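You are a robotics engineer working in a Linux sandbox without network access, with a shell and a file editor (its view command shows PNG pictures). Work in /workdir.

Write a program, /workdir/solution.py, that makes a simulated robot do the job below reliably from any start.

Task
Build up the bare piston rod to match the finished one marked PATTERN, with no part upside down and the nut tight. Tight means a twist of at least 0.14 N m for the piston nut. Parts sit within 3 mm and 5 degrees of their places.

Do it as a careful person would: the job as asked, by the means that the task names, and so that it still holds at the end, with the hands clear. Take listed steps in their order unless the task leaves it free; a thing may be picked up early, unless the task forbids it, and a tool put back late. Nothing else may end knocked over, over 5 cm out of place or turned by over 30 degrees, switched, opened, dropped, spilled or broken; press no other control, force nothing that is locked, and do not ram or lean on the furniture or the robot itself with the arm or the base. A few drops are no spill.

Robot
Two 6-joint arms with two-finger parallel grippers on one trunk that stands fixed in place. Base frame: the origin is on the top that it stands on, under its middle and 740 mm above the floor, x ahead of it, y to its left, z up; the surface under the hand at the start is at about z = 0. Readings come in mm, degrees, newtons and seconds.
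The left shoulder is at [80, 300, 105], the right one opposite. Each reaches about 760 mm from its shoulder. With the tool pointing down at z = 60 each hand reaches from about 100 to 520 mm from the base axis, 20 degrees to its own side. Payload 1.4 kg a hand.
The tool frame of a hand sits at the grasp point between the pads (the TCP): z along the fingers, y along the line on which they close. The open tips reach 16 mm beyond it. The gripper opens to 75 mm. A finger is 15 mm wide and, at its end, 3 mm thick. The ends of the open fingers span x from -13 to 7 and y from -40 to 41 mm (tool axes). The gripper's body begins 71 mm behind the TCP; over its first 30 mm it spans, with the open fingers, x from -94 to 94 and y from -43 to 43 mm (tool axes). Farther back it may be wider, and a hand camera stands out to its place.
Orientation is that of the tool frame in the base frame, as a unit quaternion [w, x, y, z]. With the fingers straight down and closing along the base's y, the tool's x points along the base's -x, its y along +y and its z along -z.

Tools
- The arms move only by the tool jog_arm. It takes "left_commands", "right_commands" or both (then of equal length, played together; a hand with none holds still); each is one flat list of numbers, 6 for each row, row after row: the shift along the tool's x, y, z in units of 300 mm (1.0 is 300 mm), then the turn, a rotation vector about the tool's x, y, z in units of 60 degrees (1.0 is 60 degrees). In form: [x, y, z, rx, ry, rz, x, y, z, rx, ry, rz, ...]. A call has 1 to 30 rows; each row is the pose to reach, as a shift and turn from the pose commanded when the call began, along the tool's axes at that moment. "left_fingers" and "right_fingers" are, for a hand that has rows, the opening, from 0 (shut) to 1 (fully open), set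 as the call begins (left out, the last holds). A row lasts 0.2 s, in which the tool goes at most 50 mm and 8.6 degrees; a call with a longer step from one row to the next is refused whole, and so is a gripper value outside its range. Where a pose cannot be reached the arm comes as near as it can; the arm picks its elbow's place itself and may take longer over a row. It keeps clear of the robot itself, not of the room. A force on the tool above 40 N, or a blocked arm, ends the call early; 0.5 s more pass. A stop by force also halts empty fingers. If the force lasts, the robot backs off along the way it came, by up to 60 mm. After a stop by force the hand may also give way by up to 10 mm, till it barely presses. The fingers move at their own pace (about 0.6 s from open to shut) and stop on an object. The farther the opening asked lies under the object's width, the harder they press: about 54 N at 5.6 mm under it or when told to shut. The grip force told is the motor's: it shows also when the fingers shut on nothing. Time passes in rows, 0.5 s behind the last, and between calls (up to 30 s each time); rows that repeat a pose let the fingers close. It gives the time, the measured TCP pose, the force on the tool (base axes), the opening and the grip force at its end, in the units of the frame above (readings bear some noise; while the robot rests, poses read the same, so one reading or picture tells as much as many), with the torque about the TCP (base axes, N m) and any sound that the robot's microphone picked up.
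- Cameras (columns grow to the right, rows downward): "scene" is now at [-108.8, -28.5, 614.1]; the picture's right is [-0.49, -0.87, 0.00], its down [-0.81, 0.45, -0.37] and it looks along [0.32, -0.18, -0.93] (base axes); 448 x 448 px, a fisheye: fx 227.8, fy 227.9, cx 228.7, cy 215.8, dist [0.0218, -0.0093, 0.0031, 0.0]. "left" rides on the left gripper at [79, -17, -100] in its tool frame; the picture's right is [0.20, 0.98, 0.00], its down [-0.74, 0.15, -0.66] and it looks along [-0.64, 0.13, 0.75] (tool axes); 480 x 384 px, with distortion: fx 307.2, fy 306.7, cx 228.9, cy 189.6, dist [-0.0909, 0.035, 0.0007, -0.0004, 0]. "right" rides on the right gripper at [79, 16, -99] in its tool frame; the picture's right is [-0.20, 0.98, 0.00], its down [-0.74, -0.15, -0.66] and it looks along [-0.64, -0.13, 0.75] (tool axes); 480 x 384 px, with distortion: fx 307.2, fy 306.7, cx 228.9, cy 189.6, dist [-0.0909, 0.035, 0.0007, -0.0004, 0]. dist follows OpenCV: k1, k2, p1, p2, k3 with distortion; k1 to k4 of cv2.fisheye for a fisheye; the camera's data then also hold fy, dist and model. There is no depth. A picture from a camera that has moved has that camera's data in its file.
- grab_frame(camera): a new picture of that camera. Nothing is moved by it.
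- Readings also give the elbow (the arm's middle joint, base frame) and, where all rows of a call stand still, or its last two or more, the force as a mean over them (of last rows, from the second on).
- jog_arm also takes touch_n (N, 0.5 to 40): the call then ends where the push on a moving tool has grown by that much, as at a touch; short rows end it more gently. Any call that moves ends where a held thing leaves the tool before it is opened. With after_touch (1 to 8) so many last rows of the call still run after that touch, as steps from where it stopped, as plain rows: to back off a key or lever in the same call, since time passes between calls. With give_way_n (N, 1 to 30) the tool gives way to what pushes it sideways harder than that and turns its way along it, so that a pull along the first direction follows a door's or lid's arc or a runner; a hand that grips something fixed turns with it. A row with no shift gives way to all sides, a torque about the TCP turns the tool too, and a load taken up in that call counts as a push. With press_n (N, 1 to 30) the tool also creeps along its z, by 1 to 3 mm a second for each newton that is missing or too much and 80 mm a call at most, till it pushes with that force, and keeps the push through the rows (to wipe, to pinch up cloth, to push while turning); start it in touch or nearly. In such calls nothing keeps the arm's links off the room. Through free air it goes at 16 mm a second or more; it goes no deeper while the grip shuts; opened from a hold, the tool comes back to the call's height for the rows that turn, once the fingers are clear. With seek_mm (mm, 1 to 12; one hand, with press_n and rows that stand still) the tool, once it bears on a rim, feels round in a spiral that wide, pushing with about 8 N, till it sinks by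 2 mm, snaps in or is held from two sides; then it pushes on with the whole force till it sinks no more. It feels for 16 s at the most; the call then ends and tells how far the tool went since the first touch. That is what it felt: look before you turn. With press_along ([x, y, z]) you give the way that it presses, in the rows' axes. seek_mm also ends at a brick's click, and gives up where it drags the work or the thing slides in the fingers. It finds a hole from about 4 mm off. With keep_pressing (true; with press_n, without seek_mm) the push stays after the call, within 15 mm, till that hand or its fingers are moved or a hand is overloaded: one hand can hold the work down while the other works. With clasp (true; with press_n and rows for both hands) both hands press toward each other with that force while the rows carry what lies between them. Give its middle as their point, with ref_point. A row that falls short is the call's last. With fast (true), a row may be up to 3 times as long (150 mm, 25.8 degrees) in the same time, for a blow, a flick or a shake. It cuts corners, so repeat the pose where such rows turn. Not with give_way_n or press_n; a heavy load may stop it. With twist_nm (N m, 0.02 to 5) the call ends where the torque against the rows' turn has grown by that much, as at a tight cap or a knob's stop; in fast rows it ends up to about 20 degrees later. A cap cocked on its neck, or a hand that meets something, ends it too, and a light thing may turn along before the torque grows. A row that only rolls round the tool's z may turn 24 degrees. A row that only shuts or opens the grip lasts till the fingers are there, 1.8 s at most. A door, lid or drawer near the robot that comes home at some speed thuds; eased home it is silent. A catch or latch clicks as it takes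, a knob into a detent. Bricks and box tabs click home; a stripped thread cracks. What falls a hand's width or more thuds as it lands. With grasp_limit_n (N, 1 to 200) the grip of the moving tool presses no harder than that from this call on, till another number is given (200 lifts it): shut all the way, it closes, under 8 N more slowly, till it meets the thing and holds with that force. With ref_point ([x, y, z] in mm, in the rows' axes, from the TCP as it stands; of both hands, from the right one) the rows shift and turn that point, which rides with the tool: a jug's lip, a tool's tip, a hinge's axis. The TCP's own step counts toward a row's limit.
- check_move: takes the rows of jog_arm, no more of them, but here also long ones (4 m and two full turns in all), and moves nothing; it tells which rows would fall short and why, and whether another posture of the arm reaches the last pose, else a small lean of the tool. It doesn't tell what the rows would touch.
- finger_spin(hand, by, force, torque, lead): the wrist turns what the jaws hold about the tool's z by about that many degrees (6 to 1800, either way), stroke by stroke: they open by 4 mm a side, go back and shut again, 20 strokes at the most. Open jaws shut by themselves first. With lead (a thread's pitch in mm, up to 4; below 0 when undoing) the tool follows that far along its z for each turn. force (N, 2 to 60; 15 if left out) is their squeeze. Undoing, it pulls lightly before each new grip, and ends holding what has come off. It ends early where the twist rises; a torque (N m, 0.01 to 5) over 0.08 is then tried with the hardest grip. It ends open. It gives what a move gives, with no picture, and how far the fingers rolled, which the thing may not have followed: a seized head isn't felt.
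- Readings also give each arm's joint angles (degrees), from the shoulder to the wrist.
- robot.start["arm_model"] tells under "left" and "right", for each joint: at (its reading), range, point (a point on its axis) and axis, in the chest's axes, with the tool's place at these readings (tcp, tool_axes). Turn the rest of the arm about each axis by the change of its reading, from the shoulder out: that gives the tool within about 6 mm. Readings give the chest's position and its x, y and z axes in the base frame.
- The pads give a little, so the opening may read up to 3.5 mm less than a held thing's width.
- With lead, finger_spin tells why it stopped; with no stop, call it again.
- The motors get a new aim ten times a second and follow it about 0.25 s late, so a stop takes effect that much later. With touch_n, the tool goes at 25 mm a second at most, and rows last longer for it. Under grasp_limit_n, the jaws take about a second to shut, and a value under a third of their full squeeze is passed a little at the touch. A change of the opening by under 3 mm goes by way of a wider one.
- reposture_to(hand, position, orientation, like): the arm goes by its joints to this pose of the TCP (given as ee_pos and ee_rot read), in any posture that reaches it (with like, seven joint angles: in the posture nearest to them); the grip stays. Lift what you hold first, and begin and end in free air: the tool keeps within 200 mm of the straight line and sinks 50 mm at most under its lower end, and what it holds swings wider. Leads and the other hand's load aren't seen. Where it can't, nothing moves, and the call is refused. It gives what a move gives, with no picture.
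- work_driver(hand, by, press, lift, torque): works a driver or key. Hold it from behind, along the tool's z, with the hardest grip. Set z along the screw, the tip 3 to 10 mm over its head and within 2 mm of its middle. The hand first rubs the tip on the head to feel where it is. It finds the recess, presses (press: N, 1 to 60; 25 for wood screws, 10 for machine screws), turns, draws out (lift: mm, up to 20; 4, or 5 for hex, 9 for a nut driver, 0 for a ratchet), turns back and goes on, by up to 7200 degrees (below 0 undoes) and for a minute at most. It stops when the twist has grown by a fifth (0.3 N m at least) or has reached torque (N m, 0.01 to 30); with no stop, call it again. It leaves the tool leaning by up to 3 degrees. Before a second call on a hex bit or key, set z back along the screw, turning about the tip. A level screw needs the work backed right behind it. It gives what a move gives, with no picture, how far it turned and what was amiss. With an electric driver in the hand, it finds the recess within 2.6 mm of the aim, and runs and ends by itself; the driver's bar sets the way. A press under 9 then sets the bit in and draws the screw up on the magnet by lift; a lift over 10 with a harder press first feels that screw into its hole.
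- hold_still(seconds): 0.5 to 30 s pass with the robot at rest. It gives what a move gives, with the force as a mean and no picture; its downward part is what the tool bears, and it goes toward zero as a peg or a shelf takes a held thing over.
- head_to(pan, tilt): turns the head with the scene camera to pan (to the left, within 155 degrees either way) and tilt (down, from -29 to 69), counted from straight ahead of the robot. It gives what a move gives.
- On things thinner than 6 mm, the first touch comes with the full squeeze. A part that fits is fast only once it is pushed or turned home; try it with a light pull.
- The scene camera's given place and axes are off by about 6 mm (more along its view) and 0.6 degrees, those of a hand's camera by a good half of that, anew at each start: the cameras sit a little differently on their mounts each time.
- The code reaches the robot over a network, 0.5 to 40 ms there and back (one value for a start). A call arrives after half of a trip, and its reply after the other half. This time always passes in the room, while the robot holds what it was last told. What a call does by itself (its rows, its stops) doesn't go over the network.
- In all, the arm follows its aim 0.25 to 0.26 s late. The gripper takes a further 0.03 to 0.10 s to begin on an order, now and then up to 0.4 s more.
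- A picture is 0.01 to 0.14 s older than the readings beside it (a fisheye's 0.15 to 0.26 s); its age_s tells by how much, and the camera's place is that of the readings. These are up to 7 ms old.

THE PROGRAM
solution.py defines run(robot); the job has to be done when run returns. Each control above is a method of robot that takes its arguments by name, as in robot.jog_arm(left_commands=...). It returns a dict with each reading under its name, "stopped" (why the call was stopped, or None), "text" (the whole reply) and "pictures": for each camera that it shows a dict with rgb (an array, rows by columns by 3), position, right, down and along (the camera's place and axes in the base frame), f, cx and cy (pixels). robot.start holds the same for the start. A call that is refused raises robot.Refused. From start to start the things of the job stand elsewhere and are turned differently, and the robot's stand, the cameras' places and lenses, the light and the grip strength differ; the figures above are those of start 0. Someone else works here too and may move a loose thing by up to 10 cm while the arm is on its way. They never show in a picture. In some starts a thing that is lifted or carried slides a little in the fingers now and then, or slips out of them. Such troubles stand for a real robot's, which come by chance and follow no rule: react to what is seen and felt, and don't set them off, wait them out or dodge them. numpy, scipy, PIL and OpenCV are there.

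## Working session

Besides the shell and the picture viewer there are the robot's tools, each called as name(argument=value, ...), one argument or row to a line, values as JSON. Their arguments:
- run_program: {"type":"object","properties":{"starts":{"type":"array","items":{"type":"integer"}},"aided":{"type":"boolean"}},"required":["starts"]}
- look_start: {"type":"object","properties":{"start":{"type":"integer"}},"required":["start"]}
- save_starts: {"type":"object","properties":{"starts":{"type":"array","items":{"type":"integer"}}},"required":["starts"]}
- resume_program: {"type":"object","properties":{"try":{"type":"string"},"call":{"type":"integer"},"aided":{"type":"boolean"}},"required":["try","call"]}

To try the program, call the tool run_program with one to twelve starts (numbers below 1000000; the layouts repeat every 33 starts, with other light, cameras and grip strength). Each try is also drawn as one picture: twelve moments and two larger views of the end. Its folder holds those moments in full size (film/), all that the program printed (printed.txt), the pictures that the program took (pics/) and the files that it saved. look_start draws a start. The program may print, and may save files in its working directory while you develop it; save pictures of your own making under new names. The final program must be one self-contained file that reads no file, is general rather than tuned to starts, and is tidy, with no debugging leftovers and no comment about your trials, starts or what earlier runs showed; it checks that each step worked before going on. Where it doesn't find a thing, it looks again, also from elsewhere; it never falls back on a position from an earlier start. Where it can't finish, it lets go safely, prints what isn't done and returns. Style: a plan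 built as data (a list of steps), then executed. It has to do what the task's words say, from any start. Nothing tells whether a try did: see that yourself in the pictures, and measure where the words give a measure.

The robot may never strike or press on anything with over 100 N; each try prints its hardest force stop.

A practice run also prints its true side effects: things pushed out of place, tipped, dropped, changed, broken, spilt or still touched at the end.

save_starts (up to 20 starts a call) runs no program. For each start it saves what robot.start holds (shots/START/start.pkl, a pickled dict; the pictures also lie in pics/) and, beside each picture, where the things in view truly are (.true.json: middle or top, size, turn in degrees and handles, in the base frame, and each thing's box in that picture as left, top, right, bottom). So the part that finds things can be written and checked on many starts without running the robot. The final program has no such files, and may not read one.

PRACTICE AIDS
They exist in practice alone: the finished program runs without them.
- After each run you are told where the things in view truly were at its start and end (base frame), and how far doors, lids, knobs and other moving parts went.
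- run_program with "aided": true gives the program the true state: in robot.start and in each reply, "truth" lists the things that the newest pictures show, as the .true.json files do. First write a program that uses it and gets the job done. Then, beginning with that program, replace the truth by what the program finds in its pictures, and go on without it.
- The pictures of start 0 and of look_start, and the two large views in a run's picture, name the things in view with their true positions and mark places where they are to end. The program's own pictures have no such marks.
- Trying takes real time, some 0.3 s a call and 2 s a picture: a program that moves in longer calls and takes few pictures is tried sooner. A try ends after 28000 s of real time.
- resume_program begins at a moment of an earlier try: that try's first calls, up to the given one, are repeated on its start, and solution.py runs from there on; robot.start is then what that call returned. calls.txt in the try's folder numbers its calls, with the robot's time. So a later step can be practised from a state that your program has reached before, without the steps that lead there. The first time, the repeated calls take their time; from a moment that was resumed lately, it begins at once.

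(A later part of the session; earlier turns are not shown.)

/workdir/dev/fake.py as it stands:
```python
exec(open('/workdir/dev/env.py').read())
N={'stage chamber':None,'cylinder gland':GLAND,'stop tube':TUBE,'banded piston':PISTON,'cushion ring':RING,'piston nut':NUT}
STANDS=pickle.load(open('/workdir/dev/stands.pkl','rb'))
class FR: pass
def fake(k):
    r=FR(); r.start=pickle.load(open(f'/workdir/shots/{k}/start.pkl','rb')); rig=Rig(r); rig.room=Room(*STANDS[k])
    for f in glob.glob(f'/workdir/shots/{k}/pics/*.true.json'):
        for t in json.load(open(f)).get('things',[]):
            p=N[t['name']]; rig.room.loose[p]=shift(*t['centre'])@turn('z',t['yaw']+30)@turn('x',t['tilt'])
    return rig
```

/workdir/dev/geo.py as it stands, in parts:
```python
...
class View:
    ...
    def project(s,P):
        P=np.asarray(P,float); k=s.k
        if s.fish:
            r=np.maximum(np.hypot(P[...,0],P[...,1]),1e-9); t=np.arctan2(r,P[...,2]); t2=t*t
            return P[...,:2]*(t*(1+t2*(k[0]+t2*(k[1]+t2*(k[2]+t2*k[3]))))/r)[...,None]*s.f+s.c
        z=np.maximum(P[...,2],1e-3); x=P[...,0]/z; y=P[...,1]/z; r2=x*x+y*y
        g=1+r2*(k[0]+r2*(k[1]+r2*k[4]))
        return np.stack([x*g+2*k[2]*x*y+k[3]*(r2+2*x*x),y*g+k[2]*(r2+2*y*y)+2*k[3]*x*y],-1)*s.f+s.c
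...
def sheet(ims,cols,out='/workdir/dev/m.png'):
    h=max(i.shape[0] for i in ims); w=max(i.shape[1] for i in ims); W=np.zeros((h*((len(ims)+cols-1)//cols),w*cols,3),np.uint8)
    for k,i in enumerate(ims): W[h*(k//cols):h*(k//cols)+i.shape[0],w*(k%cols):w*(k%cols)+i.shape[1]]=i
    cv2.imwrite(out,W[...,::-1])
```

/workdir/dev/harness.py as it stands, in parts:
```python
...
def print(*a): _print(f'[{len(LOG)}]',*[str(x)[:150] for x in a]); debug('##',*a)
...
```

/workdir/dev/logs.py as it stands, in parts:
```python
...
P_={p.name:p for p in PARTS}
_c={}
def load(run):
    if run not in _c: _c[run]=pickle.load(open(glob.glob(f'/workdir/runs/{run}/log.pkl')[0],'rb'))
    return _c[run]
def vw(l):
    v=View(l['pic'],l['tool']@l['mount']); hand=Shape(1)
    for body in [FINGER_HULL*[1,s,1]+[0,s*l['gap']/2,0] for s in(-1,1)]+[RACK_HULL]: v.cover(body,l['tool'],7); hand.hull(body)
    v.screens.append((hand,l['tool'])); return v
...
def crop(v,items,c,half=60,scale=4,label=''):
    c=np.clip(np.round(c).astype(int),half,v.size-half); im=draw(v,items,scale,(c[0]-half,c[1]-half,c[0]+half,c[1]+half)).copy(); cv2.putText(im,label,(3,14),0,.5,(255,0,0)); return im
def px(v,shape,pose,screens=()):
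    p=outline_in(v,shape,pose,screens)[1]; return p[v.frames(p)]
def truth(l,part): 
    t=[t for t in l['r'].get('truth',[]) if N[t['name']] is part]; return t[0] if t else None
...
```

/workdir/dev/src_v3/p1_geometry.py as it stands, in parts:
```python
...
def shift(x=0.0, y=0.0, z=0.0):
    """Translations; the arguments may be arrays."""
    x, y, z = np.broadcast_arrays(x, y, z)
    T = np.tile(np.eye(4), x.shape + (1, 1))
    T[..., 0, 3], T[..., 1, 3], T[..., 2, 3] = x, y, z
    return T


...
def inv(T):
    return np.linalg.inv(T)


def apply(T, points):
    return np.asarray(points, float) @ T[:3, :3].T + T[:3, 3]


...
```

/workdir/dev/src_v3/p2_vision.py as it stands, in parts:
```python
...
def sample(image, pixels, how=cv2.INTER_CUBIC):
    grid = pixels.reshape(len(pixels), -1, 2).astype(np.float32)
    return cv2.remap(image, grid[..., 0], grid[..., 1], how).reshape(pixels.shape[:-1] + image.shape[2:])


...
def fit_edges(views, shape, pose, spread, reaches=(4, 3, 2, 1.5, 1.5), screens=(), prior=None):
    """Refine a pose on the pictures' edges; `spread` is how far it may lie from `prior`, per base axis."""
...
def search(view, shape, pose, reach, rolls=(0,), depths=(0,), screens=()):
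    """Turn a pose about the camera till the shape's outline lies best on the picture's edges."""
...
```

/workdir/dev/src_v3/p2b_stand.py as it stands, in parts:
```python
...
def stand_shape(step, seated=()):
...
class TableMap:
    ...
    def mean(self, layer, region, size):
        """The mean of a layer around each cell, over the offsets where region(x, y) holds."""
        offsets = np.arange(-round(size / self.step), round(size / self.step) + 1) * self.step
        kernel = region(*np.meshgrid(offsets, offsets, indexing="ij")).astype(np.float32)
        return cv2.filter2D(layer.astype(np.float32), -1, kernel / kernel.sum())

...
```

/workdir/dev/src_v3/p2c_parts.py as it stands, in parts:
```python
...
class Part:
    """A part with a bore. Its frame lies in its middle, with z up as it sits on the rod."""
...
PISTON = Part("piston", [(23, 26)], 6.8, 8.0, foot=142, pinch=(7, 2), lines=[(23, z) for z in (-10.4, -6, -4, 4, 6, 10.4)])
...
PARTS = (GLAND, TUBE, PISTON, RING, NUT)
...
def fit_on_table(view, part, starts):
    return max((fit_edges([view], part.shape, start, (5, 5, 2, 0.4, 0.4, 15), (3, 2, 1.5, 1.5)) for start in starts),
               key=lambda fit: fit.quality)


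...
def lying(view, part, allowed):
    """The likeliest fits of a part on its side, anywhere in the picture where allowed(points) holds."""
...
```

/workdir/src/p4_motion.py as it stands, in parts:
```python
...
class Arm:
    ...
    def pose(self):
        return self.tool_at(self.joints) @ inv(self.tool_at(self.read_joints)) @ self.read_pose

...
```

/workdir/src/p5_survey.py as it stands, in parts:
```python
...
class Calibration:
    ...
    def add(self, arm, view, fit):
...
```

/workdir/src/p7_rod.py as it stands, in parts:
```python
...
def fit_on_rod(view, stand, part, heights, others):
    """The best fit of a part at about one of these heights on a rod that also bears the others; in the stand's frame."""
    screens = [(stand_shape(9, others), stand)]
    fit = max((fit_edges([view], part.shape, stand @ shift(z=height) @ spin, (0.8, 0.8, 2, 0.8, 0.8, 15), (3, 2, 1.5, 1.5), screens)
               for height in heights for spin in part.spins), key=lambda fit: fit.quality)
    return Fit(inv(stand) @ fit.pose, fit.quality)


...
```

```bash
cd /workdir && cat > dev/t56.py <<'EOF'
exec(open('/workdir/dev/logs.py').read())
R=pickle.load(open('/workdir/dev/lying_fits.pkl','rb'))
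for part in PARTS:
    P=[r for r in R if r['part']==part.name and r['pos']]
    print('=====',part.name,len(P),'positives')
    good=[]
    for r in P:
        g=[x for x in r['rows'] if x['err']<7]
        b=max(g,key=lambda x:x['q']) if g else None
        w=max([x for x in r['rows'] if x['err']>=7],key=lambda x:x['q'],default=None)
        print('  ',r['k'],b and f"ok err {b['err']:.1f} q {b['q']:.2f} c {b['c']:.2f} sup {b['sup']:.0f} tint {b['tint']}",'|',w and f"wrong err {w['err']:.0f} q {w['q']:.2f} c {w['c']:.2f} sup {w['sup']:.0f} {w['tint']}")
    W=sorted([(x['q'],r['k'],x) for r in R if r['part']==part.name for x in r['rows'] if x['err']>30],key=lambda a:-a[0]); seen=set()
    for q,k,x in W:
        if k in seen: continue
        seen.add(k); print('   NEG',k,f"near {x['near']:.0f} q {q:.2f} c {x['c']:.2f} sup {x['sup']:.0f}",x['tint'])
        if len(seen)>7: break
EOF
python dev/t56.py
```

```text
===== gland 15 positives
   7 ok err 4.1 q 0.15 c 0.05 sup -22 tint [ 0.41 -0.41 -0.63  0.52] | wrong err 29 q 0.20 c 0.05 sup -4 [0.06 0.06 0.55 0.52]
   12 ok err 0.4 q 0.17 c 0.13 sup -8 tint [ 0.33 -0.33  0.09  0.59] | wrong err 8 q 0.41 c 0.02 sup 27 [ 0.28 -0.28 -0.28  0.55]
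   13 ok err 6.9 q 0.27 c 0.05 sup 6 tint [ 0.26 -0.26 -0.28  0.58] | wrong err 9 q 0.81 c 0.65 sup 121 [ 0.43 -0.43  0.01  0.59]
   15 None | wrong err 11 q 0.83 c 0.60 sup 96 [ 0.38 -0.38 -0.09  0.55]
   19 ok err 6.5 q 0.47 c 0.06 sup 46 tint [ 0.45 -0.45  0.52  0.56] | wrong err 11 q 0.44 c 0.04 sup 41 [ 0.39 -0.39  0.33  0.57]
   20 None | wrong err 9 q 0.71 c 0.45 sup 109 [ 0.34 -0.34  0.09  0.5 ]
   22 ok err 6.5 q 0.20 c 0.05 sup -1 tint [ 0.39 -0.39 -0.28  0.55] | wrong err 10 q 0.81 c 0.66 sup 97 [ 0.38 -0.38 -0.18  0.56]
   26 None | wrong err 13 q 0.46 c 0.09 sup 38 [ 0.45 -0.45  0.31  0.59]
   27 ok err 6.9 q 0.20 c 0.19 sup -6 tint [ 0.32 -0.32 -0.04  0.55] | wrong err 9 q 0.66 c 0.31 sup 89 [ 0.28 -0.28 -0.06  0.47]
   34 ok err 5.1 q 0.27 c 0.05 sup 7 tint [ 0.28 -0.27 -0.13  0.56] | wrong err 8 q 0.69 c 0.51 sup 103 [ 0.37 -0.37 -0.05  0.56]
   61 ok err 6.4 q 0.23 c 0.15 sup -2 tint [ 0.31 -0.31 -0.09  0.53] | wrong err 8 q 0.69 c 0.46 sup 94 [ 0.31 -0.31  0.04  0.48]
   67 ok err 0.9 q 0.18 c 0.12 sup -6 tint [ 0.32 -0.31 -0.21  0.52] | wrong err 8 q 0.47 c 0.13 sup 36 [ 0.37 -0.37 -0.51  0.56]
   222 ok err 4.4 q 0.63 c 0.32 sup 66 tint [ 0.43 -0.43  0.44  0.59] | wrong err 16 q 0.32 c 0.00 sup 13 [ 0.35 -0.35 -0.15  0.6 ]
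   223 ok err 4.8 q 0.66 c 0.38 sup 84 tint [ 0.44 -0.44  0.37  0.59] | wrong err 8 q 0.42 c 0.03 sup 35 [ 0.46 -0.46  0.34  0.61]
   224 ok err 5.0 q 0.60 c 0.40 sup 64 tint [ 0.39 -0.39  0.21  0.6 ] | wrong err 8 q 0.34 c 0.00 sup 21 [ 0.41 -0.41 -0.06  0.6 ]
   NEG 264 near 34 q 0.37 c 0.03 sup 21 [ 0.18 -0.08  0.    0.56]
   NEG 364 near 29 q 0.36 c 0.01 sup 14 [ 0.39 -0.34 -0.01  0.54]
   NEG 244 near 19 q 0.30 c 0.00 sup 14 [ 0.46 -0.36 -0.24  0.59]
   NEG 388 near 12 q 0.30 c 0.13 sup 13 [ 0.5  -0.49  0.1   0.5 ]
   NEG 328 near 22 q 0.28 c 0.03 sup 9 [ 0.44 -0.31  0.06  0.54]
   NEG 396 near 9 q 0.27 c 0.11 sup 3 [ 0.47 -0.47  0.05  0.53]
   NEG 400 near 18 q 0.26 c 0.00 sup 6 [ 0.42 -0.32  0.05  0.51]
   NEG 292 near 33 q 0.26 c 0.07 sup 2 [ 0.32 -0.18 -0.01  0.43]
===== stop tube 7 positives
   184 ok err 4.4 q 0.84 c 0.67 sup 42 tint [ 0.43 -0.43  0.58  0.63] | wrong err 154 q 0.27 c 0.01 sup 2 [0.09 0.09 0.04 0.54]
   211 None | wrong err 21 q 0.70 c 0.48 sup 47 [ 0.54 -0.54  0.5   0.65]
   212 None | wrong err 26 q 0.72 c 0.58 sup 59 [ 0.45 -0.45  0.41  0.69]
   218 None | wrong err 10 q 0.80 c 0.55 sup 40 [ 0.51 -0.51  0.43  0.55]
   231 None | wrong err 17 q 0.74 c 0.59 sup 44 [ 0.39 -0.39  0.54  0.58]
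   412 ok err 4.1 q 0.84 c 0.68 sup 50 tint [ 0.5  -0.5   0.49  0.6 ] | wrong err 165 q 0.25 c 0.00 sup 2 [ 0.01 -0.01  0.01  0.58]
   413 ok err 5.4 q 0.76 c 0.75 sup 67 tint [ 0.48 -0.48  0.44  0.58] | wrong err 7 q 0.28 c 0.22 sup 4 [ 0.49 -0.49  0.45  0.58]
   NEG 19 near 8 q 0.51 c 0.22 sup 19 [ 0.41 -0.41  0.64  0.51]
   NEG 27 near 3 q 0.45 c 0.14 sup 23 [ 0.24 -0.18  0.12  0.53]
   NEG 223 near 5 q 0.41 c 0.00 sup 12 [ 0.37 -0.37  0.65  0.56]
   NEG 67 near 4 q 0.39 c 0.08 sup 9 [ 0.33 -0.33 -0.51  0.53]
   NEG 319 near 25 q 0.38 c 0.00 sup 16 [ 1.32 -1.32 -0.05  0.55]
   NEG 15 near 16 q 0.37 c 0.01 sup 8 [ 0.2  -0.2   0.01  0.39]
   NEG 391 near 13 q 0.36 c 0.02 sup 11 [ 0.12 -0.11  0.04  0.49]
   NEG 215 near 180 q 0.34 c 0.00 sup 9 [ 0.04 -0.04  0.05  0.69]
===== piston 34 positives
   233 None | wrong err 10 q 0.31 c 0.18 sup 18 [ 0.51 -0.46  0.22  0.58]
   234 None | wrong err 16 q 0.45 c 0.26 sup 40 [ 0.58 -0.47 -0.1   0.56]
   236 ok err 6.4 q 0.25 c 0.01 sup 8 tint [ 0.55 -0.53  0.34  0.58] | wrong err 12 q 0.42 c 0.04 sup 49 [ 0.51 -0.49  0.27  0.58]
   239 ok err 4.1 q 0.18 c 0.07 sup -12 tint [ 0.47 -0.39 -0.09  0.45] | wrong err 12 q 0.39 c 0.02 sup 33 [ 0.57 -0.54 -0.08  0.57]
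   244 None | wrong err 22 q 0.25 c 0.05 sup 6 [ 0.58 -0.46 -0.3   0.58]
   246 None | wrong err 13 q 0.39 c 0.18 sup 36 [ 0.55 -0.48  0.1   0.59]
   247 None | wrong err 17 q 0.45 c 0.07 sup 46 [ 0.56 -0.47 -0.09  0.57]
   248 None | wrong err 12 q 0.20 c 0.06 sup -5 [ 0.31 -0.22 -0.32  0.6 ]
   257 None | wrong err 26 q 0.35 c 0.05 sup 26 [ 0.53 -0.45 -0.09  0.56]
   259 None | wrong err 19 q 0.48 c 0.22 sup 50 [ 0.51 -0.49  0.21  0.53]
   264 ok err 5.5 q 0.11 c 0.02 sup -19 tint [ 0.02 -0.01 -0.03  0.54] | wrong err 23 q 0.61 c 0.35 sup 69 [ 0.46 -0.45  0.18  0.53]
   265 None | wrong err 90 q 0.14 c 0.02 sup -19 [ 0.02 -0.   -0.04  0.52]
   270 None | wrong err 19 q 0.49 c 0.16 sup 52 [ 0.55 -0.54  0.19  0.55]
   274 ok err 6.5 q 0.12 c 0.03 sup -29 tint [ 0.04  0.04 -0.01  0.51] | wrong err 22 q 0.42 c 0.37 sup 47 [ 0.56 -0.51  0.08  0.55]
   298 None | wrong err 22 q 0.42 c 0.13 sup 36 [ 0.6  -0.47 -0.    0.55]
   316 None | wrong err 16 q 0.34 c 0.11 sup 18 [ 0.62 -0.05  0.15  0.16]
   322 None | wrong err 22 q 0.46 c 0.46 sup 45 [ 0.55 -0.55  0.13  0.55]
   325 None | wrong err 169 q 0.10 c 0.01 sup -22 [ 0.01 -0.    0.03  0.55]
   328 None | wrong err 23 q 0.37 c 0.03 sup 40 [ 0.53 -0.49  0.07  0.55]
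   331 None | wrong err 22 q 0.62 c 0.37 sup 66 [ 0.57 -0.54  0.11  0.54]
   343 None | wrong err 19 q 0.43 c 0.20 sup 44 [ 0.55 -0.44 -0.01  0.53]
   346 None | wrong err 18 q 0.55 c 0.12 sup 62 [ 0.56 -0.45 -0.1   0.52]
   355 None | wrong err 22 q 0.46 c 0.27 sup 54 [ 0.54 -0.44  0.1   0.54]
   364 None | wrong err 23 q 0.50 c 0.21 sup 56 [ 0.54 -0.52  0.17  0.53]
   370 None | wrong err 21 q 0.50 c 0.22 sup 45 [ 0.53 -0.48 -0.1   0.53]
   386 ok err 5.5 q 0.43 c 0.15 sup 45 tint [ 0.55 -0.55  0.3   0.51] | wrong err 10 q 0.24 c 0.00 sup 3 [ 0.18 -0.16  0.17  0.52]
   388 ok err 6.7 q 0.43 c 0.08 sup 35 tint [ 0.5  -0.5   0.33  0.46] | wrong err 10 q 0.42 c 0.38 sup 38 [ 0.51 -0.5   0.25  0.49]
   389 ok err 4.2 q 0.15 c 0.03 sup -17 tint [ 0.27 -0.2   0.01  0.49] | wrong err 11 q 0.45 c 0.10 sup 38 [ 0.56 -0.52 -0.08  0.53]
   391 None | wrong err 9 q 0.39 c 0.01 sup 22 [ 0.53 -0.53  0.34  0.5 ]
   392 None | wrong err 13 q 0.59 c 0.34 sup 55 [ 0.5  -0.5   0.17  0.51]
   394 None | wrong err 15 q 0.39 c 0.10 sup 34 [ 0.54 -0.46 -0.01  0.52]
   396 None | wrong err 11 q 0.39 c 0.00 sup 37 [ 0.51 -0.51  0.22  0.52]
   399 None | wrong err 11 q 0.46 c 0.50 sup 50 [ 0.62 -0.62  0.27  0.54]
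   402 ok err 1.9 q 0.21 c 0.00 sup -4 tint [ 0.34 -0.23 -0.13  0.53] | wrong err 14 q 0.41 c 0.39 sup 41 [ 0.6  -0.55  0.14  0.53]
   NEG 106 near 22 q 0.51 c 0.10 sup 37 [0.03 0.01 0.07 0.56]
   NEG 337 near 32 q 0.44 c 0.00 sup 38 [ 0.55 -0.42 -0.16  0.53]
   NEG 364 near 34 q 0.34 c 0.00 sup 24 [ 0.61 -0.48 -0.1   0.54]
   NEG 34 near 10 q 0.34 c 0.06 sup 20 [ 0.28 -0.23  0.03  0.5 ]
   NEG 264 near 42 q 0.32 c 0.02 sup 20 [ 0.52 -0.37 -0.16  0.46]
   NEG 257 near 34 q 0.30 c 0.00 sup 13 [ 0.59 -0.37 -0.3   0.55]
   NEG 355 near 35 q 0.28 c 0.02 sup 10 [ 0.68 -0.4  -0.15  0.54]
   NEG 22 near 10 q 0.27 c 0.32 sup 10 [ 0.37 -0.37 -0.2   0.55]
===== cushion ring 5 positives
   186 ok err 4.6 q 0.85 c 0.59 sup 36 tint [ 0.31 -0.31  0.54  0.61] | wrong err 10 q 0.36 c 0.10 sup 6 [ 0.35  0.33 -0.29  0.63]
   380 ok err 6.4 q 0.43 c 0.06 sup 6 tint [ 0.61  0.61 -0.54  0.55] | wrong err 8 q 0.84 c 0.50 sup 17 [0.19 0.19 0.16 0.56]
   381 ok err 6.6 q 0.49 c 0.45 sup 19 tint [0.21 0.16 0.13 0.55] | wrong err 8 q 0.84 c 0.76 sup 50 [0.22 0.22 0.1  0.55]
   414 ok err 5.4 q 0.60 c 0.70 sup 24 tint [0.13 0.13 0.18 0.66] | wrong err 15 q 0.36 c 0.02 sup 5 [ 0.45  0.45 -0.32  0.67]
   415 ok err 6.0 q 0.76 c 0.72 sup 39 tint [ 0.08 -0.08  0.43  0.66] | wrong err 11 q 0.34 c 0.20 sup 7 [0.25 0.23 0.06 0.64]
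   NEG 257 near 34 q 0.73 c 0.00 sup 18 [ 1.22 -1.22 -0.16  0.57]
   NEG 17 near 8 q 0.56 c 0.02 sup 17 [ 0.03  0.03 -0.02  0.57]
   NEG 389 near 25 q 0.53 c 0.00 sup 12 [ 0.64 -0.58 -0.04  0.44]
   NEG 169 near 6 q 0.52 c 0.00 sup 20 [ 0.01  0.01 -0.05  0.7 ]
   NEG 13 near 20 q 0.48 c 0.05 sup 9 [ 0.53 -0.53 -0.34  0.49]
   NEG 337 near 26 q 0.48 c 0.00 sup 13 [ 0.72 -0.66 -0.13  0.51]
   NEG 61 near 6 q 0.48 c 0.12 sup 18 [ 0.09  0.09 -0.06  0.52]
   NEG 233 near 21 q 0.46 c 0.12 sup 9 [ 0.74 -0.67 -0.11  0.55]
===== nut 40 positives
   114 ok err 5.4 q 0.61 c 0.57 sup 21 tint [ 0.62 -0.62  0.64  0.62] | wrong err 8 q 0.45 c 0.00 sup 14 [ 0.62 -0.62  0.64  0.62]
   115 ok err 2.5 q 0.48 c 0.35 sup 26 tint [ 0.44 -0.44  0.41  0.59] | wrong err 8 q 0.14 c 0.00 sup -7 [ 0.42 -0.42  0.41  0.57]
   117 ok err 6.5 q 0.66 c 0.37 sup 32 tint [ 0.42 -0.42  0.28  0.6 ] | wrong err 8 q 0.26 c 0.21 sup 2 [ 0.44 -0.44  0.27  0.62]
   118 ok err 6.4 q 0.68 c 0.48 sup 26 tint [ 0.51 -0.51  0.52  0.62] | wrong err 9 q 0.31 c 0.17 sup 6 [ 0.42 -0.42  0.27  0.63]
   119 ok err 6.2 q 0.68 c 0.41 sup 24 tint [ 0.43 -0.43  0.46  0.6 ] | wrong err 188 q 0.25 c 0.01 sup 3 [ 0.03 -0.03 -0.28  0.58]
   120 ok err 6.4 q 0.73 c 0.53 sup 41 tint [ 0.5  -0.5   0.57  0.62] | wrong err 11 q 0.51 c 0.00 sup 22 [ 0.45 -0.45  0.29  0.62]
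   123 ok err 6.0 q 0.74 c 0.27 sup 34 tint [ 0.5  -0.5   0.48  0.64] | wrong err 9 q 0.36 c 0.27 sup 10 [ 0.37 -0.37  0.27  0.64]
   124 None | wrong err 10 q 0.70 c 0.42 sup 35 [ 0.47 -0.47  0.24  0.63]
   127 ok err 6.3 q 0.74 c 0.24 sup 33 tint [ 0.5  -0.5   0.45  0.64] | wrong err 7 q 0.34 c 0.27 sup 8 [ 0.49 -0.49  0.47  0.63]
   130 ok err 6.2 q 0.69 c 0.26 sup 29 tint [ 0.51 -0.51  0.45  0.65] | wrong err 7 q 0.65 c 0.13 sup 26 [ 0.48 -0.48  0.45  0.62]
   131 None | wrong err 10 q 0.72 c 0.27 sup 33 [ 0.46 -0.46  0.23  0.63]
   132 ok err 1.1 q 0.47 c 0.29 sup 25 tint [ 0.45 -0.45  0.45  0.59] | wrong err 14 q 0.17 c 0.04 sup -5 [ 0.49 -0.49  0.16  0.58]
   142 None | wrong err 10 q 0.73 c 0.50 sup 41 [ 0.49 -0.49  0.17  0.66]
   145 ok err 6.3 q 0.68 c 0.25 sup 30 tint [ 0.46 -0.46  0.31  0.64] | wrong err 11 q 0.26 c 0.05 sup 3 [ 0.28 -0.28 -0.08  0.62]
   148 ok err 6.9 q 0.72 c 0.53 sup 31 tint [ 0.51 -0.51  0.5   0.62] | wrong err 258 q 0.23 c 0.00 sup -0 [ 0.02  0.   -0.07  0.64]
   152 ok err 5.1 q 0.31 c 0.06 sup 8 tint [ 0.37 -0.37  0.08  0.59] | wrong err 11 q 0.23 c 0.13 sup 3 [ 0.28 -0.28 -0.27  0.59]
   155 ok err 3.5 q 0.58 c 0.11 sup 28 tint [ 0.49 -0.49  0.5   0.63] | wrong err 8 q 0.40 c 0.00 sup 10 [ 0.38 -0.38  0.29  0.61]
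   156 ok err 2.7 q 0.59 c 0.28 sup 37 tint [ 0.44 -0.44  0.33  0.6 ] | wrong err 8 q 0.26 c 0.02 sup 4 [ 0.34 -0.34  0.21  0.59]
   157 ok err 3.7 q 0.82 c 0.79 sup 50 tint [ 0.45 -0.45  0.2   0.59] | wrong err 7 q 0.35 c 0.00 sup 13 [ 0.37 -0.37 -0.11  0.61]
   158 ok err 4.6 q 0.29 c 0.00 sup 4 tint [ 0.35 -0.35  0.36  0.59] | wrong err 9 q 0.36 c 0.17 sup 15 [ 0.5  -0.5   0.6   0.61]
   159 ok err 2.9 q 0.42 c 0.36 sup 18 tint [ 0.46 -0.46  0.35  0.62] | wrong err 98 q 0.22 c 0.00 sup 2 [0.06 0.06 0.04 0.56]
   160 ok err 3.2 q 0.48 c 0.23 sup 25 tint [ 0.43 -0.43  0.36  0.58] | wrong err 8 q 0.30 c 0.00 sup 6 [ 0.35 -0.35  0.18  0.6 ]
   162 ok err 6.3 q 0.57 c 0.51 sup 30 tint [ 0.47 -0.47  0.31  0.63] | wrong err 10 q 0.31 c 0.00 sup 5 [ 0.39 -0.39  0.2   0.62]
   163 ok err 5.6 q 0.58 c 0.57 sup 39 tint [ 0.45 -0.45  0.58  0.57] | wrong err 9 q 0.41 c 0.26 sup 17 [ 0.48 -0.48  0.58  0.6 ]
   188 ok err 5.1 q 0.28 c 0.01 sup 5 tint [ 0.04 -0.04 -0.14  0.62] | wrong err 8 q 0.71 c 0.39 sup 27 [ 0.47 -0.47  0.4   0.65]
   189 ok err 4.1 q 0.64 c 0.48 sup 25 tint [ 0.49 -0.49  0.4   0.64] | wrong err 18 q 0.25 c 0.00 sup 3 [0.01 0.   0.06 0.62]
   191 ok err 4.2 q 0.39 c 0.05 sup 14 tint [ 0.22 -0.22 -0.24  0.6 ] | wrong err 8 q 0.36 c 0.04 sup 11 [ 0.22 -0.22 -0.24  0.6 ]
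   193 ok err 4.0 q 0.48 c 0.27 sup 20 tint [ 0.41 -0.41  0.07  0.63] | wrong err 8 q 0.65 c 0.50 sup 33 [ 0.5  -0.5   0.12  0.66]
   194 ok err 5.7 q 0.48 c 0.38 sup 20 tint [ 0.42 -0.42  0.1   0.63] | wrong err 8 q 0.63 c 0.60 sup 28 [ 0.44 -0.44  0.09  0.6 ]
   195 ok err 1.8 q 0.40 c 0.14 sup 10 tint [ 0.19 -0.18 -0.31  0.57] | wrong err 12 q 0.17 c 0.00 sup -6 [ 0.11 -0.11 -0.03  0.61]
   198 ok err 6.0 q 0.24 c 0.13 sup 1 tint [ 0.34 -0.34  0.2   0.62] | wrong err 9 q 0.72 c 0.58 sup 47 [ 0.49 -0.49  0.36  0.62]
   199 ok err 6.3 q 0.40 c 0.22 sup 13 tint [ 0.4  -0.4   0.09  0.61] | wrong err 8 q 0.69 c 0.23 sup 38 [ 0.45 -0.45  0.23  0.6 ]
   200 None | wrong err 15 q 0.28 c 0.05 sup 5 [ 0.3  -0.3  -0.74  0.61]
   214 None | wrong err 287 q 0.25 c 0.00 sup 2 [ 0.01  0.   -0.02  0.62]
   215 None | wrong err 19 q 0.72 c 0.04 sup 33 [ 0.55 -0.55  0.5   0.64]
   216 None | wrong err 18 q 0.84 c 0.57 sup 46 [ 0.52 -0.52  0.43  0.66]
   220 None | wrong err 22 q 0.87 c 0.49 sup 34 [ 0.48 -0.48  0.12  0.57]
   382 ok err 4.8 q 0.44 c 0.05 sup 20 tint [ 0.65 -0.65  0.6   0.68] | wrong err 8 q 0.42 c 0.08 sup 18 [ 0.65 -0.65  0.6   0.69]
   383 ok err 3.2 q 0.74 c 0.68 sup 32 tint [ 0.51 -0.51  0.39  0.69] | wrong err 10 q 0.36 c 0.00 sup 10 [ 0.1  -0.1  -0.34  0.66]
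   384 ok err 1.6 q 0.66 c 0.22 sup 43 tint [ 0.48 -0.48  0.23  0.64] | wrong err 17 q 0.29 c 0.00 sup 7 [ 0.02 -0.02  0.01  0.67]
   NEG 12 near 10 q 0.59 c 0.15 sup 35 [ 0.42 -0.42  0.58  0.54]
   NEG 364 near 15 q 0.56 c 0.00 sup 30 [ 1.05 -1.05  0.02  0.5 ]
   NEG 264 near 7 q 0.49 c 0.00 sup 20 [ 1.04 -1.04  0.11  0.46]
   NEG 244 near 5 q 0.46 c 0.00 sup 17 [ 0.98 -0.98  0.11  0.51]
   NEG 184 near 8 q 0.45 c 0.00 sup 17 [ 0.43 -0.43  0.56  0.64]
   NEG 328 near 38 q 0.45 c 0.00 sup 18 [ 0.49  0.49 -0.32  0.53]
   NEG 380 near 10 q 0.45 c 0.02 sup 16 [0.17 0.17 0.05 0.55]
   NEG 224 near 23 q 0.45 c 0.18 sup 19 [ 0.15 -0.15  0.52  0.35]
```

```bash
cd /workdir && cat > dev/t57.py <<'EOF'
exec(open('/workdir/dev/logs.py').read())
R=pickle.load(open('/workdir/dev/lying_fits.pkl','rb')); D=pickle.load(open('/workdir/dev/lying.pkl','rb'))
ims=[]
for name,n in (('piston',18),('nut',12)):
    P=[r for r in R if r['part']==name and r['pos']]
    for r in [P[i] for i in np.linspace(0,len(P)-1,n).astype(int)]:
        v=vw(D[r['k']]); b=max(r['rows'],key=lambda x:x['sup']); part=P_[name]
        c=v.project(b['pose'][:3,3]) if b['err']<45 else v.project(r['t']['centre'])
        ims.append(crop(v,[(px(v,part.shape,b['pose']),(0,255,0))] if 0 else [px(v,part.shape,b['pose'])],c,48 if name=='piston' else 30,5 if name=='piston' else 8,f"{r['k']} q{b['q']:.2f} z{b['pose'][2,3]:.0f} e{b['err']:.0f}"))
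ims=[cv2.resize(i,(300,300),interpolation=cv2.INTER_AREA) for i in ims]
sheet(ims,6)
EOF
grep -A12 "^def draw" dev/geo.py; python dev/t57.py
```

```text
def draw(view,items,scale=3,box=None):
    im=cv2.resize(view.rgb,None,fx=scale,fy=scale,interpolation=cv2.INTER_CUBIC)
    for uv,col in items:
        for u,v in uv:
            if abs(u)<2000 and abs(v)<2000: cv2.circle(im,(int(round(((u+.5)*scale-.5)*16)),int(round(((v+.5)*scale-.5)*16))),16,col,-1,cv2.LINE_AA,4)
    if box is not None: im=im[box[1]*scale:box[3]*scale,box[0]*scale:box[2]*scale]
    return im
def sheet(ims,cols,out='/workdir/dev/m.png'):
    h=max(i.shape[0] for i in ims); w=max(i.shape[1] for i in ims); W=np.zeros((h*((len(ims)+cols-1)//cols),w*cols,3),np.uint8)
    for k,i in enumerate(ims): W[h*(k//cols):h*(k//cols)+i.shape[0],w*(k%cols):w*(k%cols)+i.shape[1]]=i
    cv2.imwrite(out,W[...,::-1])Traceback (most recent call last):
  File "/workdir/dev/t57.py", line 9, in <module>
    ims.append(crop(v,[(px(v,part.shape,b['pose']),(0,255,0))] if 0 else [px(v,part.shape,b['pose'])],c,48 if name=='piston' else 30,5 if name=='piston' else 8,f"{r['k']} q{b['q']:.2f} z{b['pose'][2,3]:.0f} e{b['err']:.0f}"))
               ~~~~^^^^^^^^^^^^^^^^^^^^^^^^^^^^^^^^^^^^^^^^^^^^^^^^^^^^^^^^^^^^^^^^^^^^^^^^^^^^^^^^^^^^^^^^^^^^^^^^^^^^^^^^^^^^^^^^^^^^^^^^^^^^^^^^^^^^^^^^^^^^^^^^^^^^^^^^^^^^^^^^^^^^^^^^^^^^^^^^^^^^^^^^^^^^^^^^^^^^^^^^^^^^^
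  File "<string>", line 14, in crop
  File "/workdir/dev/geo.py", line 135, in draw
    for uv,col in items:
        ^^^^^^
ValueError: too many values to unpack (expected 2)
```

View /workdir/dev/m.png

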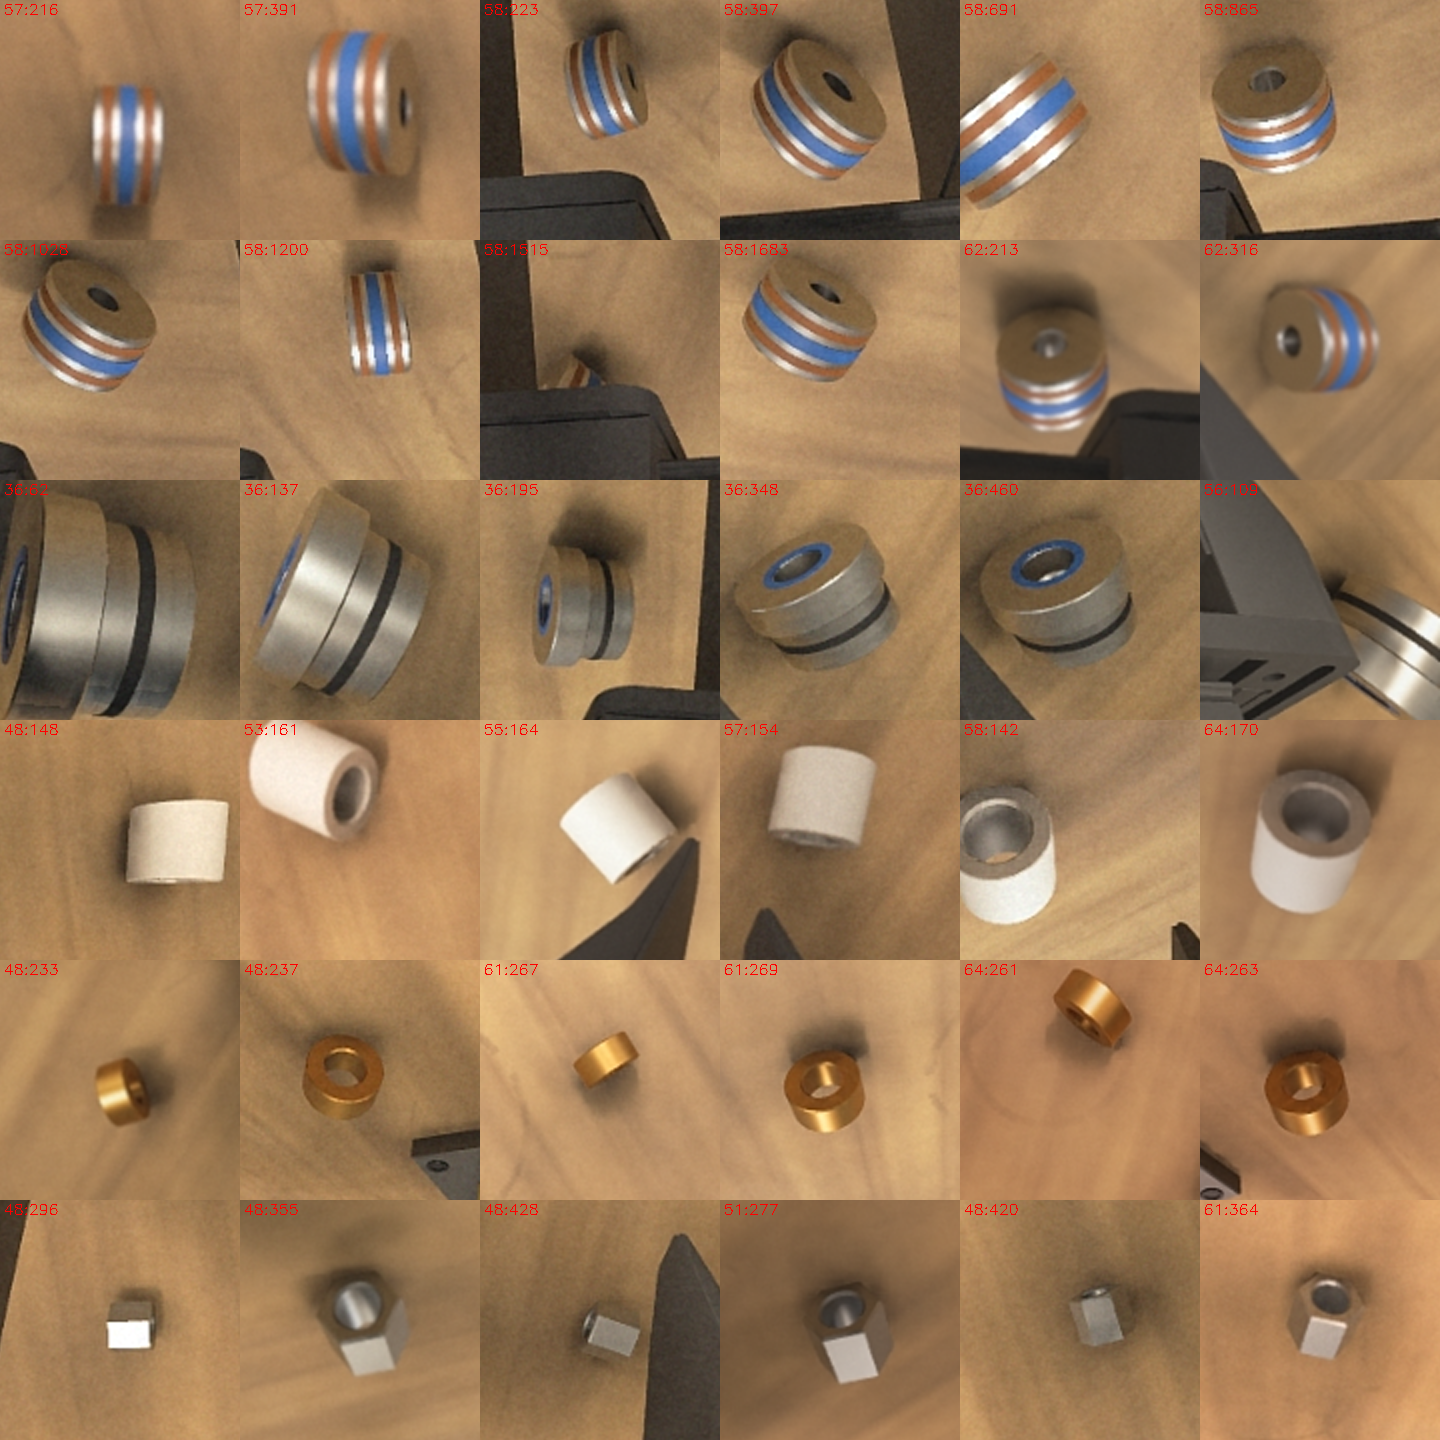

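```bash
cd /workdir && sed -i "s/ if 0 else \[px(v,part.shape,b\['pose'\])\]//" dev/t57.py && python dev/t57.py
```

```text
(no output)
```

View /workdir/dev/m.png

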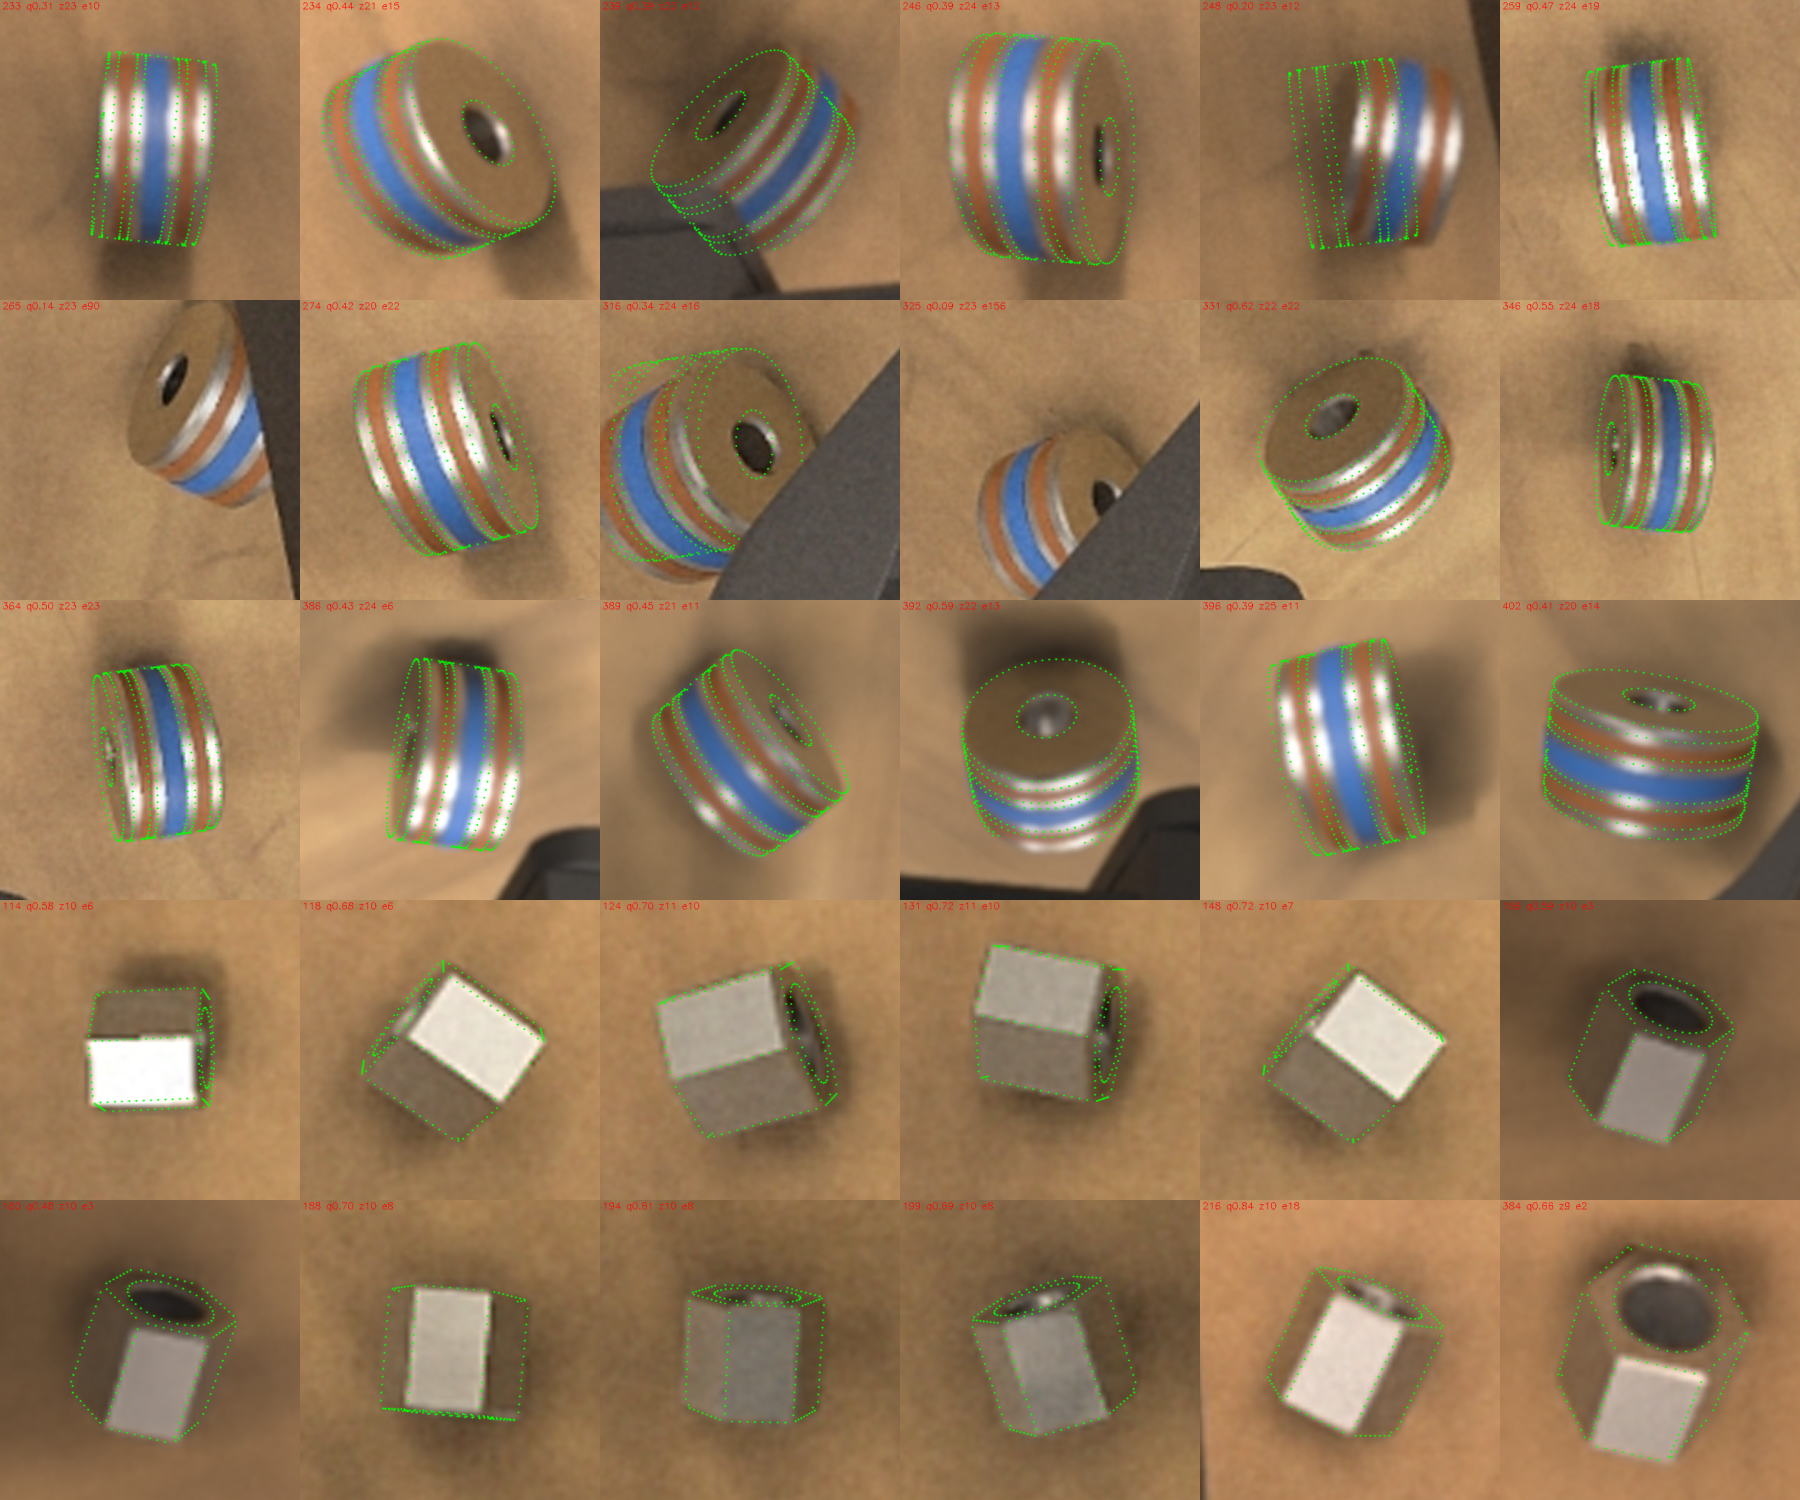

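```bash
cd /workdir && cat > dev/t58.py <<'EOF'
exec(open('/workdir/dev/logs.py').read())
R=pickle.load(open('/workdir/dev/lying_fits.pkl','rb')); D=pickle.load(open('/workdir/dev/lying.pkl','rb'))
zs=np.arange(-16,16.01,.25); rows=[]
for r in R:
    if r['part']!='piston' or not r['pos']: continue
    b=max(r['rows'],key=lambda x:x['sup'])
    if b['q']<.42 or 'start58' not in D[r['k']]['run']: continue
    v=vw(D[r['k']]); T=b['pose']; eye=apply(inv(T),v.pose[:3,3]); a=np.arctan2(eye[1],eye[0])+np.radians(np.arange(-40,41,4))
    P=np.array([[(23*np.cos(t),23*np.sin(t),z) for t in a] for z in zs]); c=np.log(sample(v.rgb,v.project(P,T)).astype(float)+8).mean(1)
    rb=c[:,0]-c[:,2]; mid=np.sum(zs*(-rb).clip(0.1)**4*(abs(zs)<6))/np.sum((-rb).clip(0.1)**4*(abs(zs)<6))
    rows.append([np.interp(zs+mid,zs,x) for x in (rb,c.mean(1))]); print(r['k'],round(mid,2),round(np.linalg.norm(eye)),round(eye[2]))
m=np.mean(rows,0); m=(m+m[:,::-1])/2
for z,a,b,g in zip(zs,m[0],m[1],np.gradient(m[0])): 
    if z>=0: print(z,round(a,2),round(b,2),'#'*int(abs(g)*200))
EOF
python dev/t58.py
```

```text
259 -1.1 262 -24
264 1.04 306 76
270 1.16 273 -47
274 0.54 252 -62
322 0.03 295 -72
331 -0.26 278 164
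343 -1.04 265 85
346 -1.13 321 74
355 1.1 196 15
364 1.04 286 -51
370 -1.04 280 84
0.0 -0.73 4.82 
0.25 -0.73 4.82 
0.5 -0.73 4.82 
0.75 -0.72 4.82 #
1.0 -0.71 4.81 ##
1.25 -0.69 4.81 ####
1.5 -0.67 4.8 #####
1.75 -0.63 4.79 ########
2.0 -0.58 4.78 #############
2.25 -0.5 4.8 #################
2.5 -0.4 4.85 #####################
2.75 -0.29 4.93 #####################
3.0 -0.19 5.01 ###################
3.25 -0.1 5.08 ################
3.5 -0.03 5.12 #############
3.75 0.03 5.14 ##########
4.0 0.08 5.15 #########
4.25 0.12 5.14 ########
4.5 0.16 5.14 #######
4.75 0.2 5.13 ########
5.0 0.25 5.11 ##########
5.25 0.3 5.06 #############
5.5 0.38 4.98 ################
5.75 0.47 4.89 ##################
6.0 0.57 4.8 ##################
6.25 0.65 4.73 ###############
6.5 0.72 4.7 ###########
6.75 0.76 4.69 ######
7.0 0.79 4.69 ###
7.25 0.8 4.7 #
7.5 0.8 4.7 
7.75 0.8 4.7 #
8.0 0.79 4.69 ###
8.25 0.77 4.69 ######
8.5 0.72 4.7 ###########
8.75 0.65 4.74 ################
9.0 0.56 4.81 ##################
9.25 0.46 4.9 #################
9.5 0.38 4.99 ##############
9.75 0.31 5.06 ###########
10.0 0.27 5.1 ########
10.25 0.23 5.12 #####
10.5 0.21 5.12 ###
10.75 0.2 5.13 #
11.0 0.2 5.12 
11.25 0.2 5.12 #
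11.5 0.22 5.09 ###
11.75 0.24 5.05 #####
12.0 0.27 5.0 #######
12.25 0.31 4.93 ########
12.5 0.36 4.87 ########
12.75 0.4 4.84 #######
13.0 0.43 4.82 #####
13.25 0.46 4.82 ####
13.5 0.48 4.81 ####
13.75 0.5 4.81 ###
14.0 0.52 4.8 ###
14.25 0.53 4.8 ##
14.5 0.54 4.79 #
14.75 0.55 4.79 
15.0 0.55 4.79 
15.25 0.55 4.79 
15.5 0.56 4.79 
15.75 0.55 4.79 
16.0 0.55 4.79 
```

```bash
cd /workdir && cat > dev/t59.py <<'EOF'
exec(open('/workdir/dev/logs.py').read())
R=pickle.load(open('/workdir/dev/lying_fits.pkl','rb')); D=pickle.load(open('/workdir/dev/lying.pkl','rb'))
def mk(zs,r=23,ch=.4,R=23): return Part("piston", [(R, 26)], 6.8, 8.0, foot=142, pinch=(7, 2), lines=[(r, s*z) for z in zs for s in(-1,1)],chamfer=ch)
alts={'old':mk((4,6,10.4)),'new':mk((2.7,5.9,9.1)),'new2':mk((3,6,9)),'new3':mk((2.7,5.9,9.1),23.3),'new4':mk((2.7,5.9,9.1),23,.8),'new5':mk((2.7,5.9,9.1),22.6,.4,22.6)}
L=[(vw(D[r['k']]),max(r['rows'],key=lambda x:x['sup'])) for r in R if r['part']=='piston' and r['pos']]; L=[(v,b['pose']) for v,b in L if b['q']>.35]
S=[];H=[];T=[]
for d in sorted(glob.glob('/workdir/runs/017_*')):
    G=load(d.split('/')[-1]); V=[l for l in G if l.get('where')=='view_of' and len(l['seated'])==5]
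    for l in V[-2:]:
        v=vw(l); sh=stand_shape(3,PARTS); st=search(v,sh,l['stand'],19,(-2.5,0,2.5)); f=fit_edges([v],sh,st,[6,6,4,1.2,1.2,2.5],(5,4,3,2,1.5,1.5)); S.append((v,f.pose))
    for l in [l for l in G if l.get('part')=='piston'][1:3]: H.append((vw(l),l['tool']@l['held']))
    for l in [l for l in G if l.get('where')=='seen_again' and truth(l,PISTON) and 'piston' in l['state']['loose']]:
        P=np.array(l['state']['loose']['piston'])
        if np.linalg.norm((l['tool']-P)[:2,3])<30: T.append((vw(l),P))
    _c.clear()
for n,p in alts.items():
    a=[max((fit_on_table(v,p,[T0@shift(z=dz)]) for dz in(-1,0,1)),key=lambda f:f.quality) for v,T0 in L]
    b=[fit_on_rod(v,st,p,[p.seat],[o for o in PARTS if o is not PISTON]) for v,st in S]
    c=[fit_edges([v],p.shape,T0,(3,3,3,.3,.3,.3),(3,2,1.5,1.5)) for v,T0 in H]
    e=[fit_edges([v],p.shape,T0,(3,3,2,.5,.5,5),(6,4,3,2,1.5)) for v,T0 in T]
    print(n,'lying',np.mean([f.quality for f in a]).round(2),'rod',np.mean([f.quality for f in b]).round(2),np.mean([f.pose[2,3]-p.seat for f in b]).round(2),np.std([f.pose[2,3]-p.seat for f in b]).round(2),'hand',np.mean([f.quality for f in c]).round(2),'table',np.mean([f.quality for f in e]).round(2),len(a),len(b),len(c),len(e))
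EOF
python dev/t59.py
```

```text
old lying 0.48 rod 0.54 0.19 0.15 hand 0.88 table 0.91 28 16 20 22
new lying 0.64 rod 0.79 -0.14 0.34 hand 0.88 table 0.91 28 16 20 22
new2 lying 0.65 rod 0.78 -0.16 0.34 hand 0.88 table 0.91 28 16 20 22
new3 lying 0.64 rod 0.83 -0.04 0.33 hand 0.88 table 0.91 28 16 20 22
new4 lying 0.66 rod 0.83 -0.1 0.34 hand 0.88 table 0.9 28 16 20 22
new5 lying 0.64 rod 0.77 -0.31 0.36 hand 0.88 table 0.9 28 16 20 22
```

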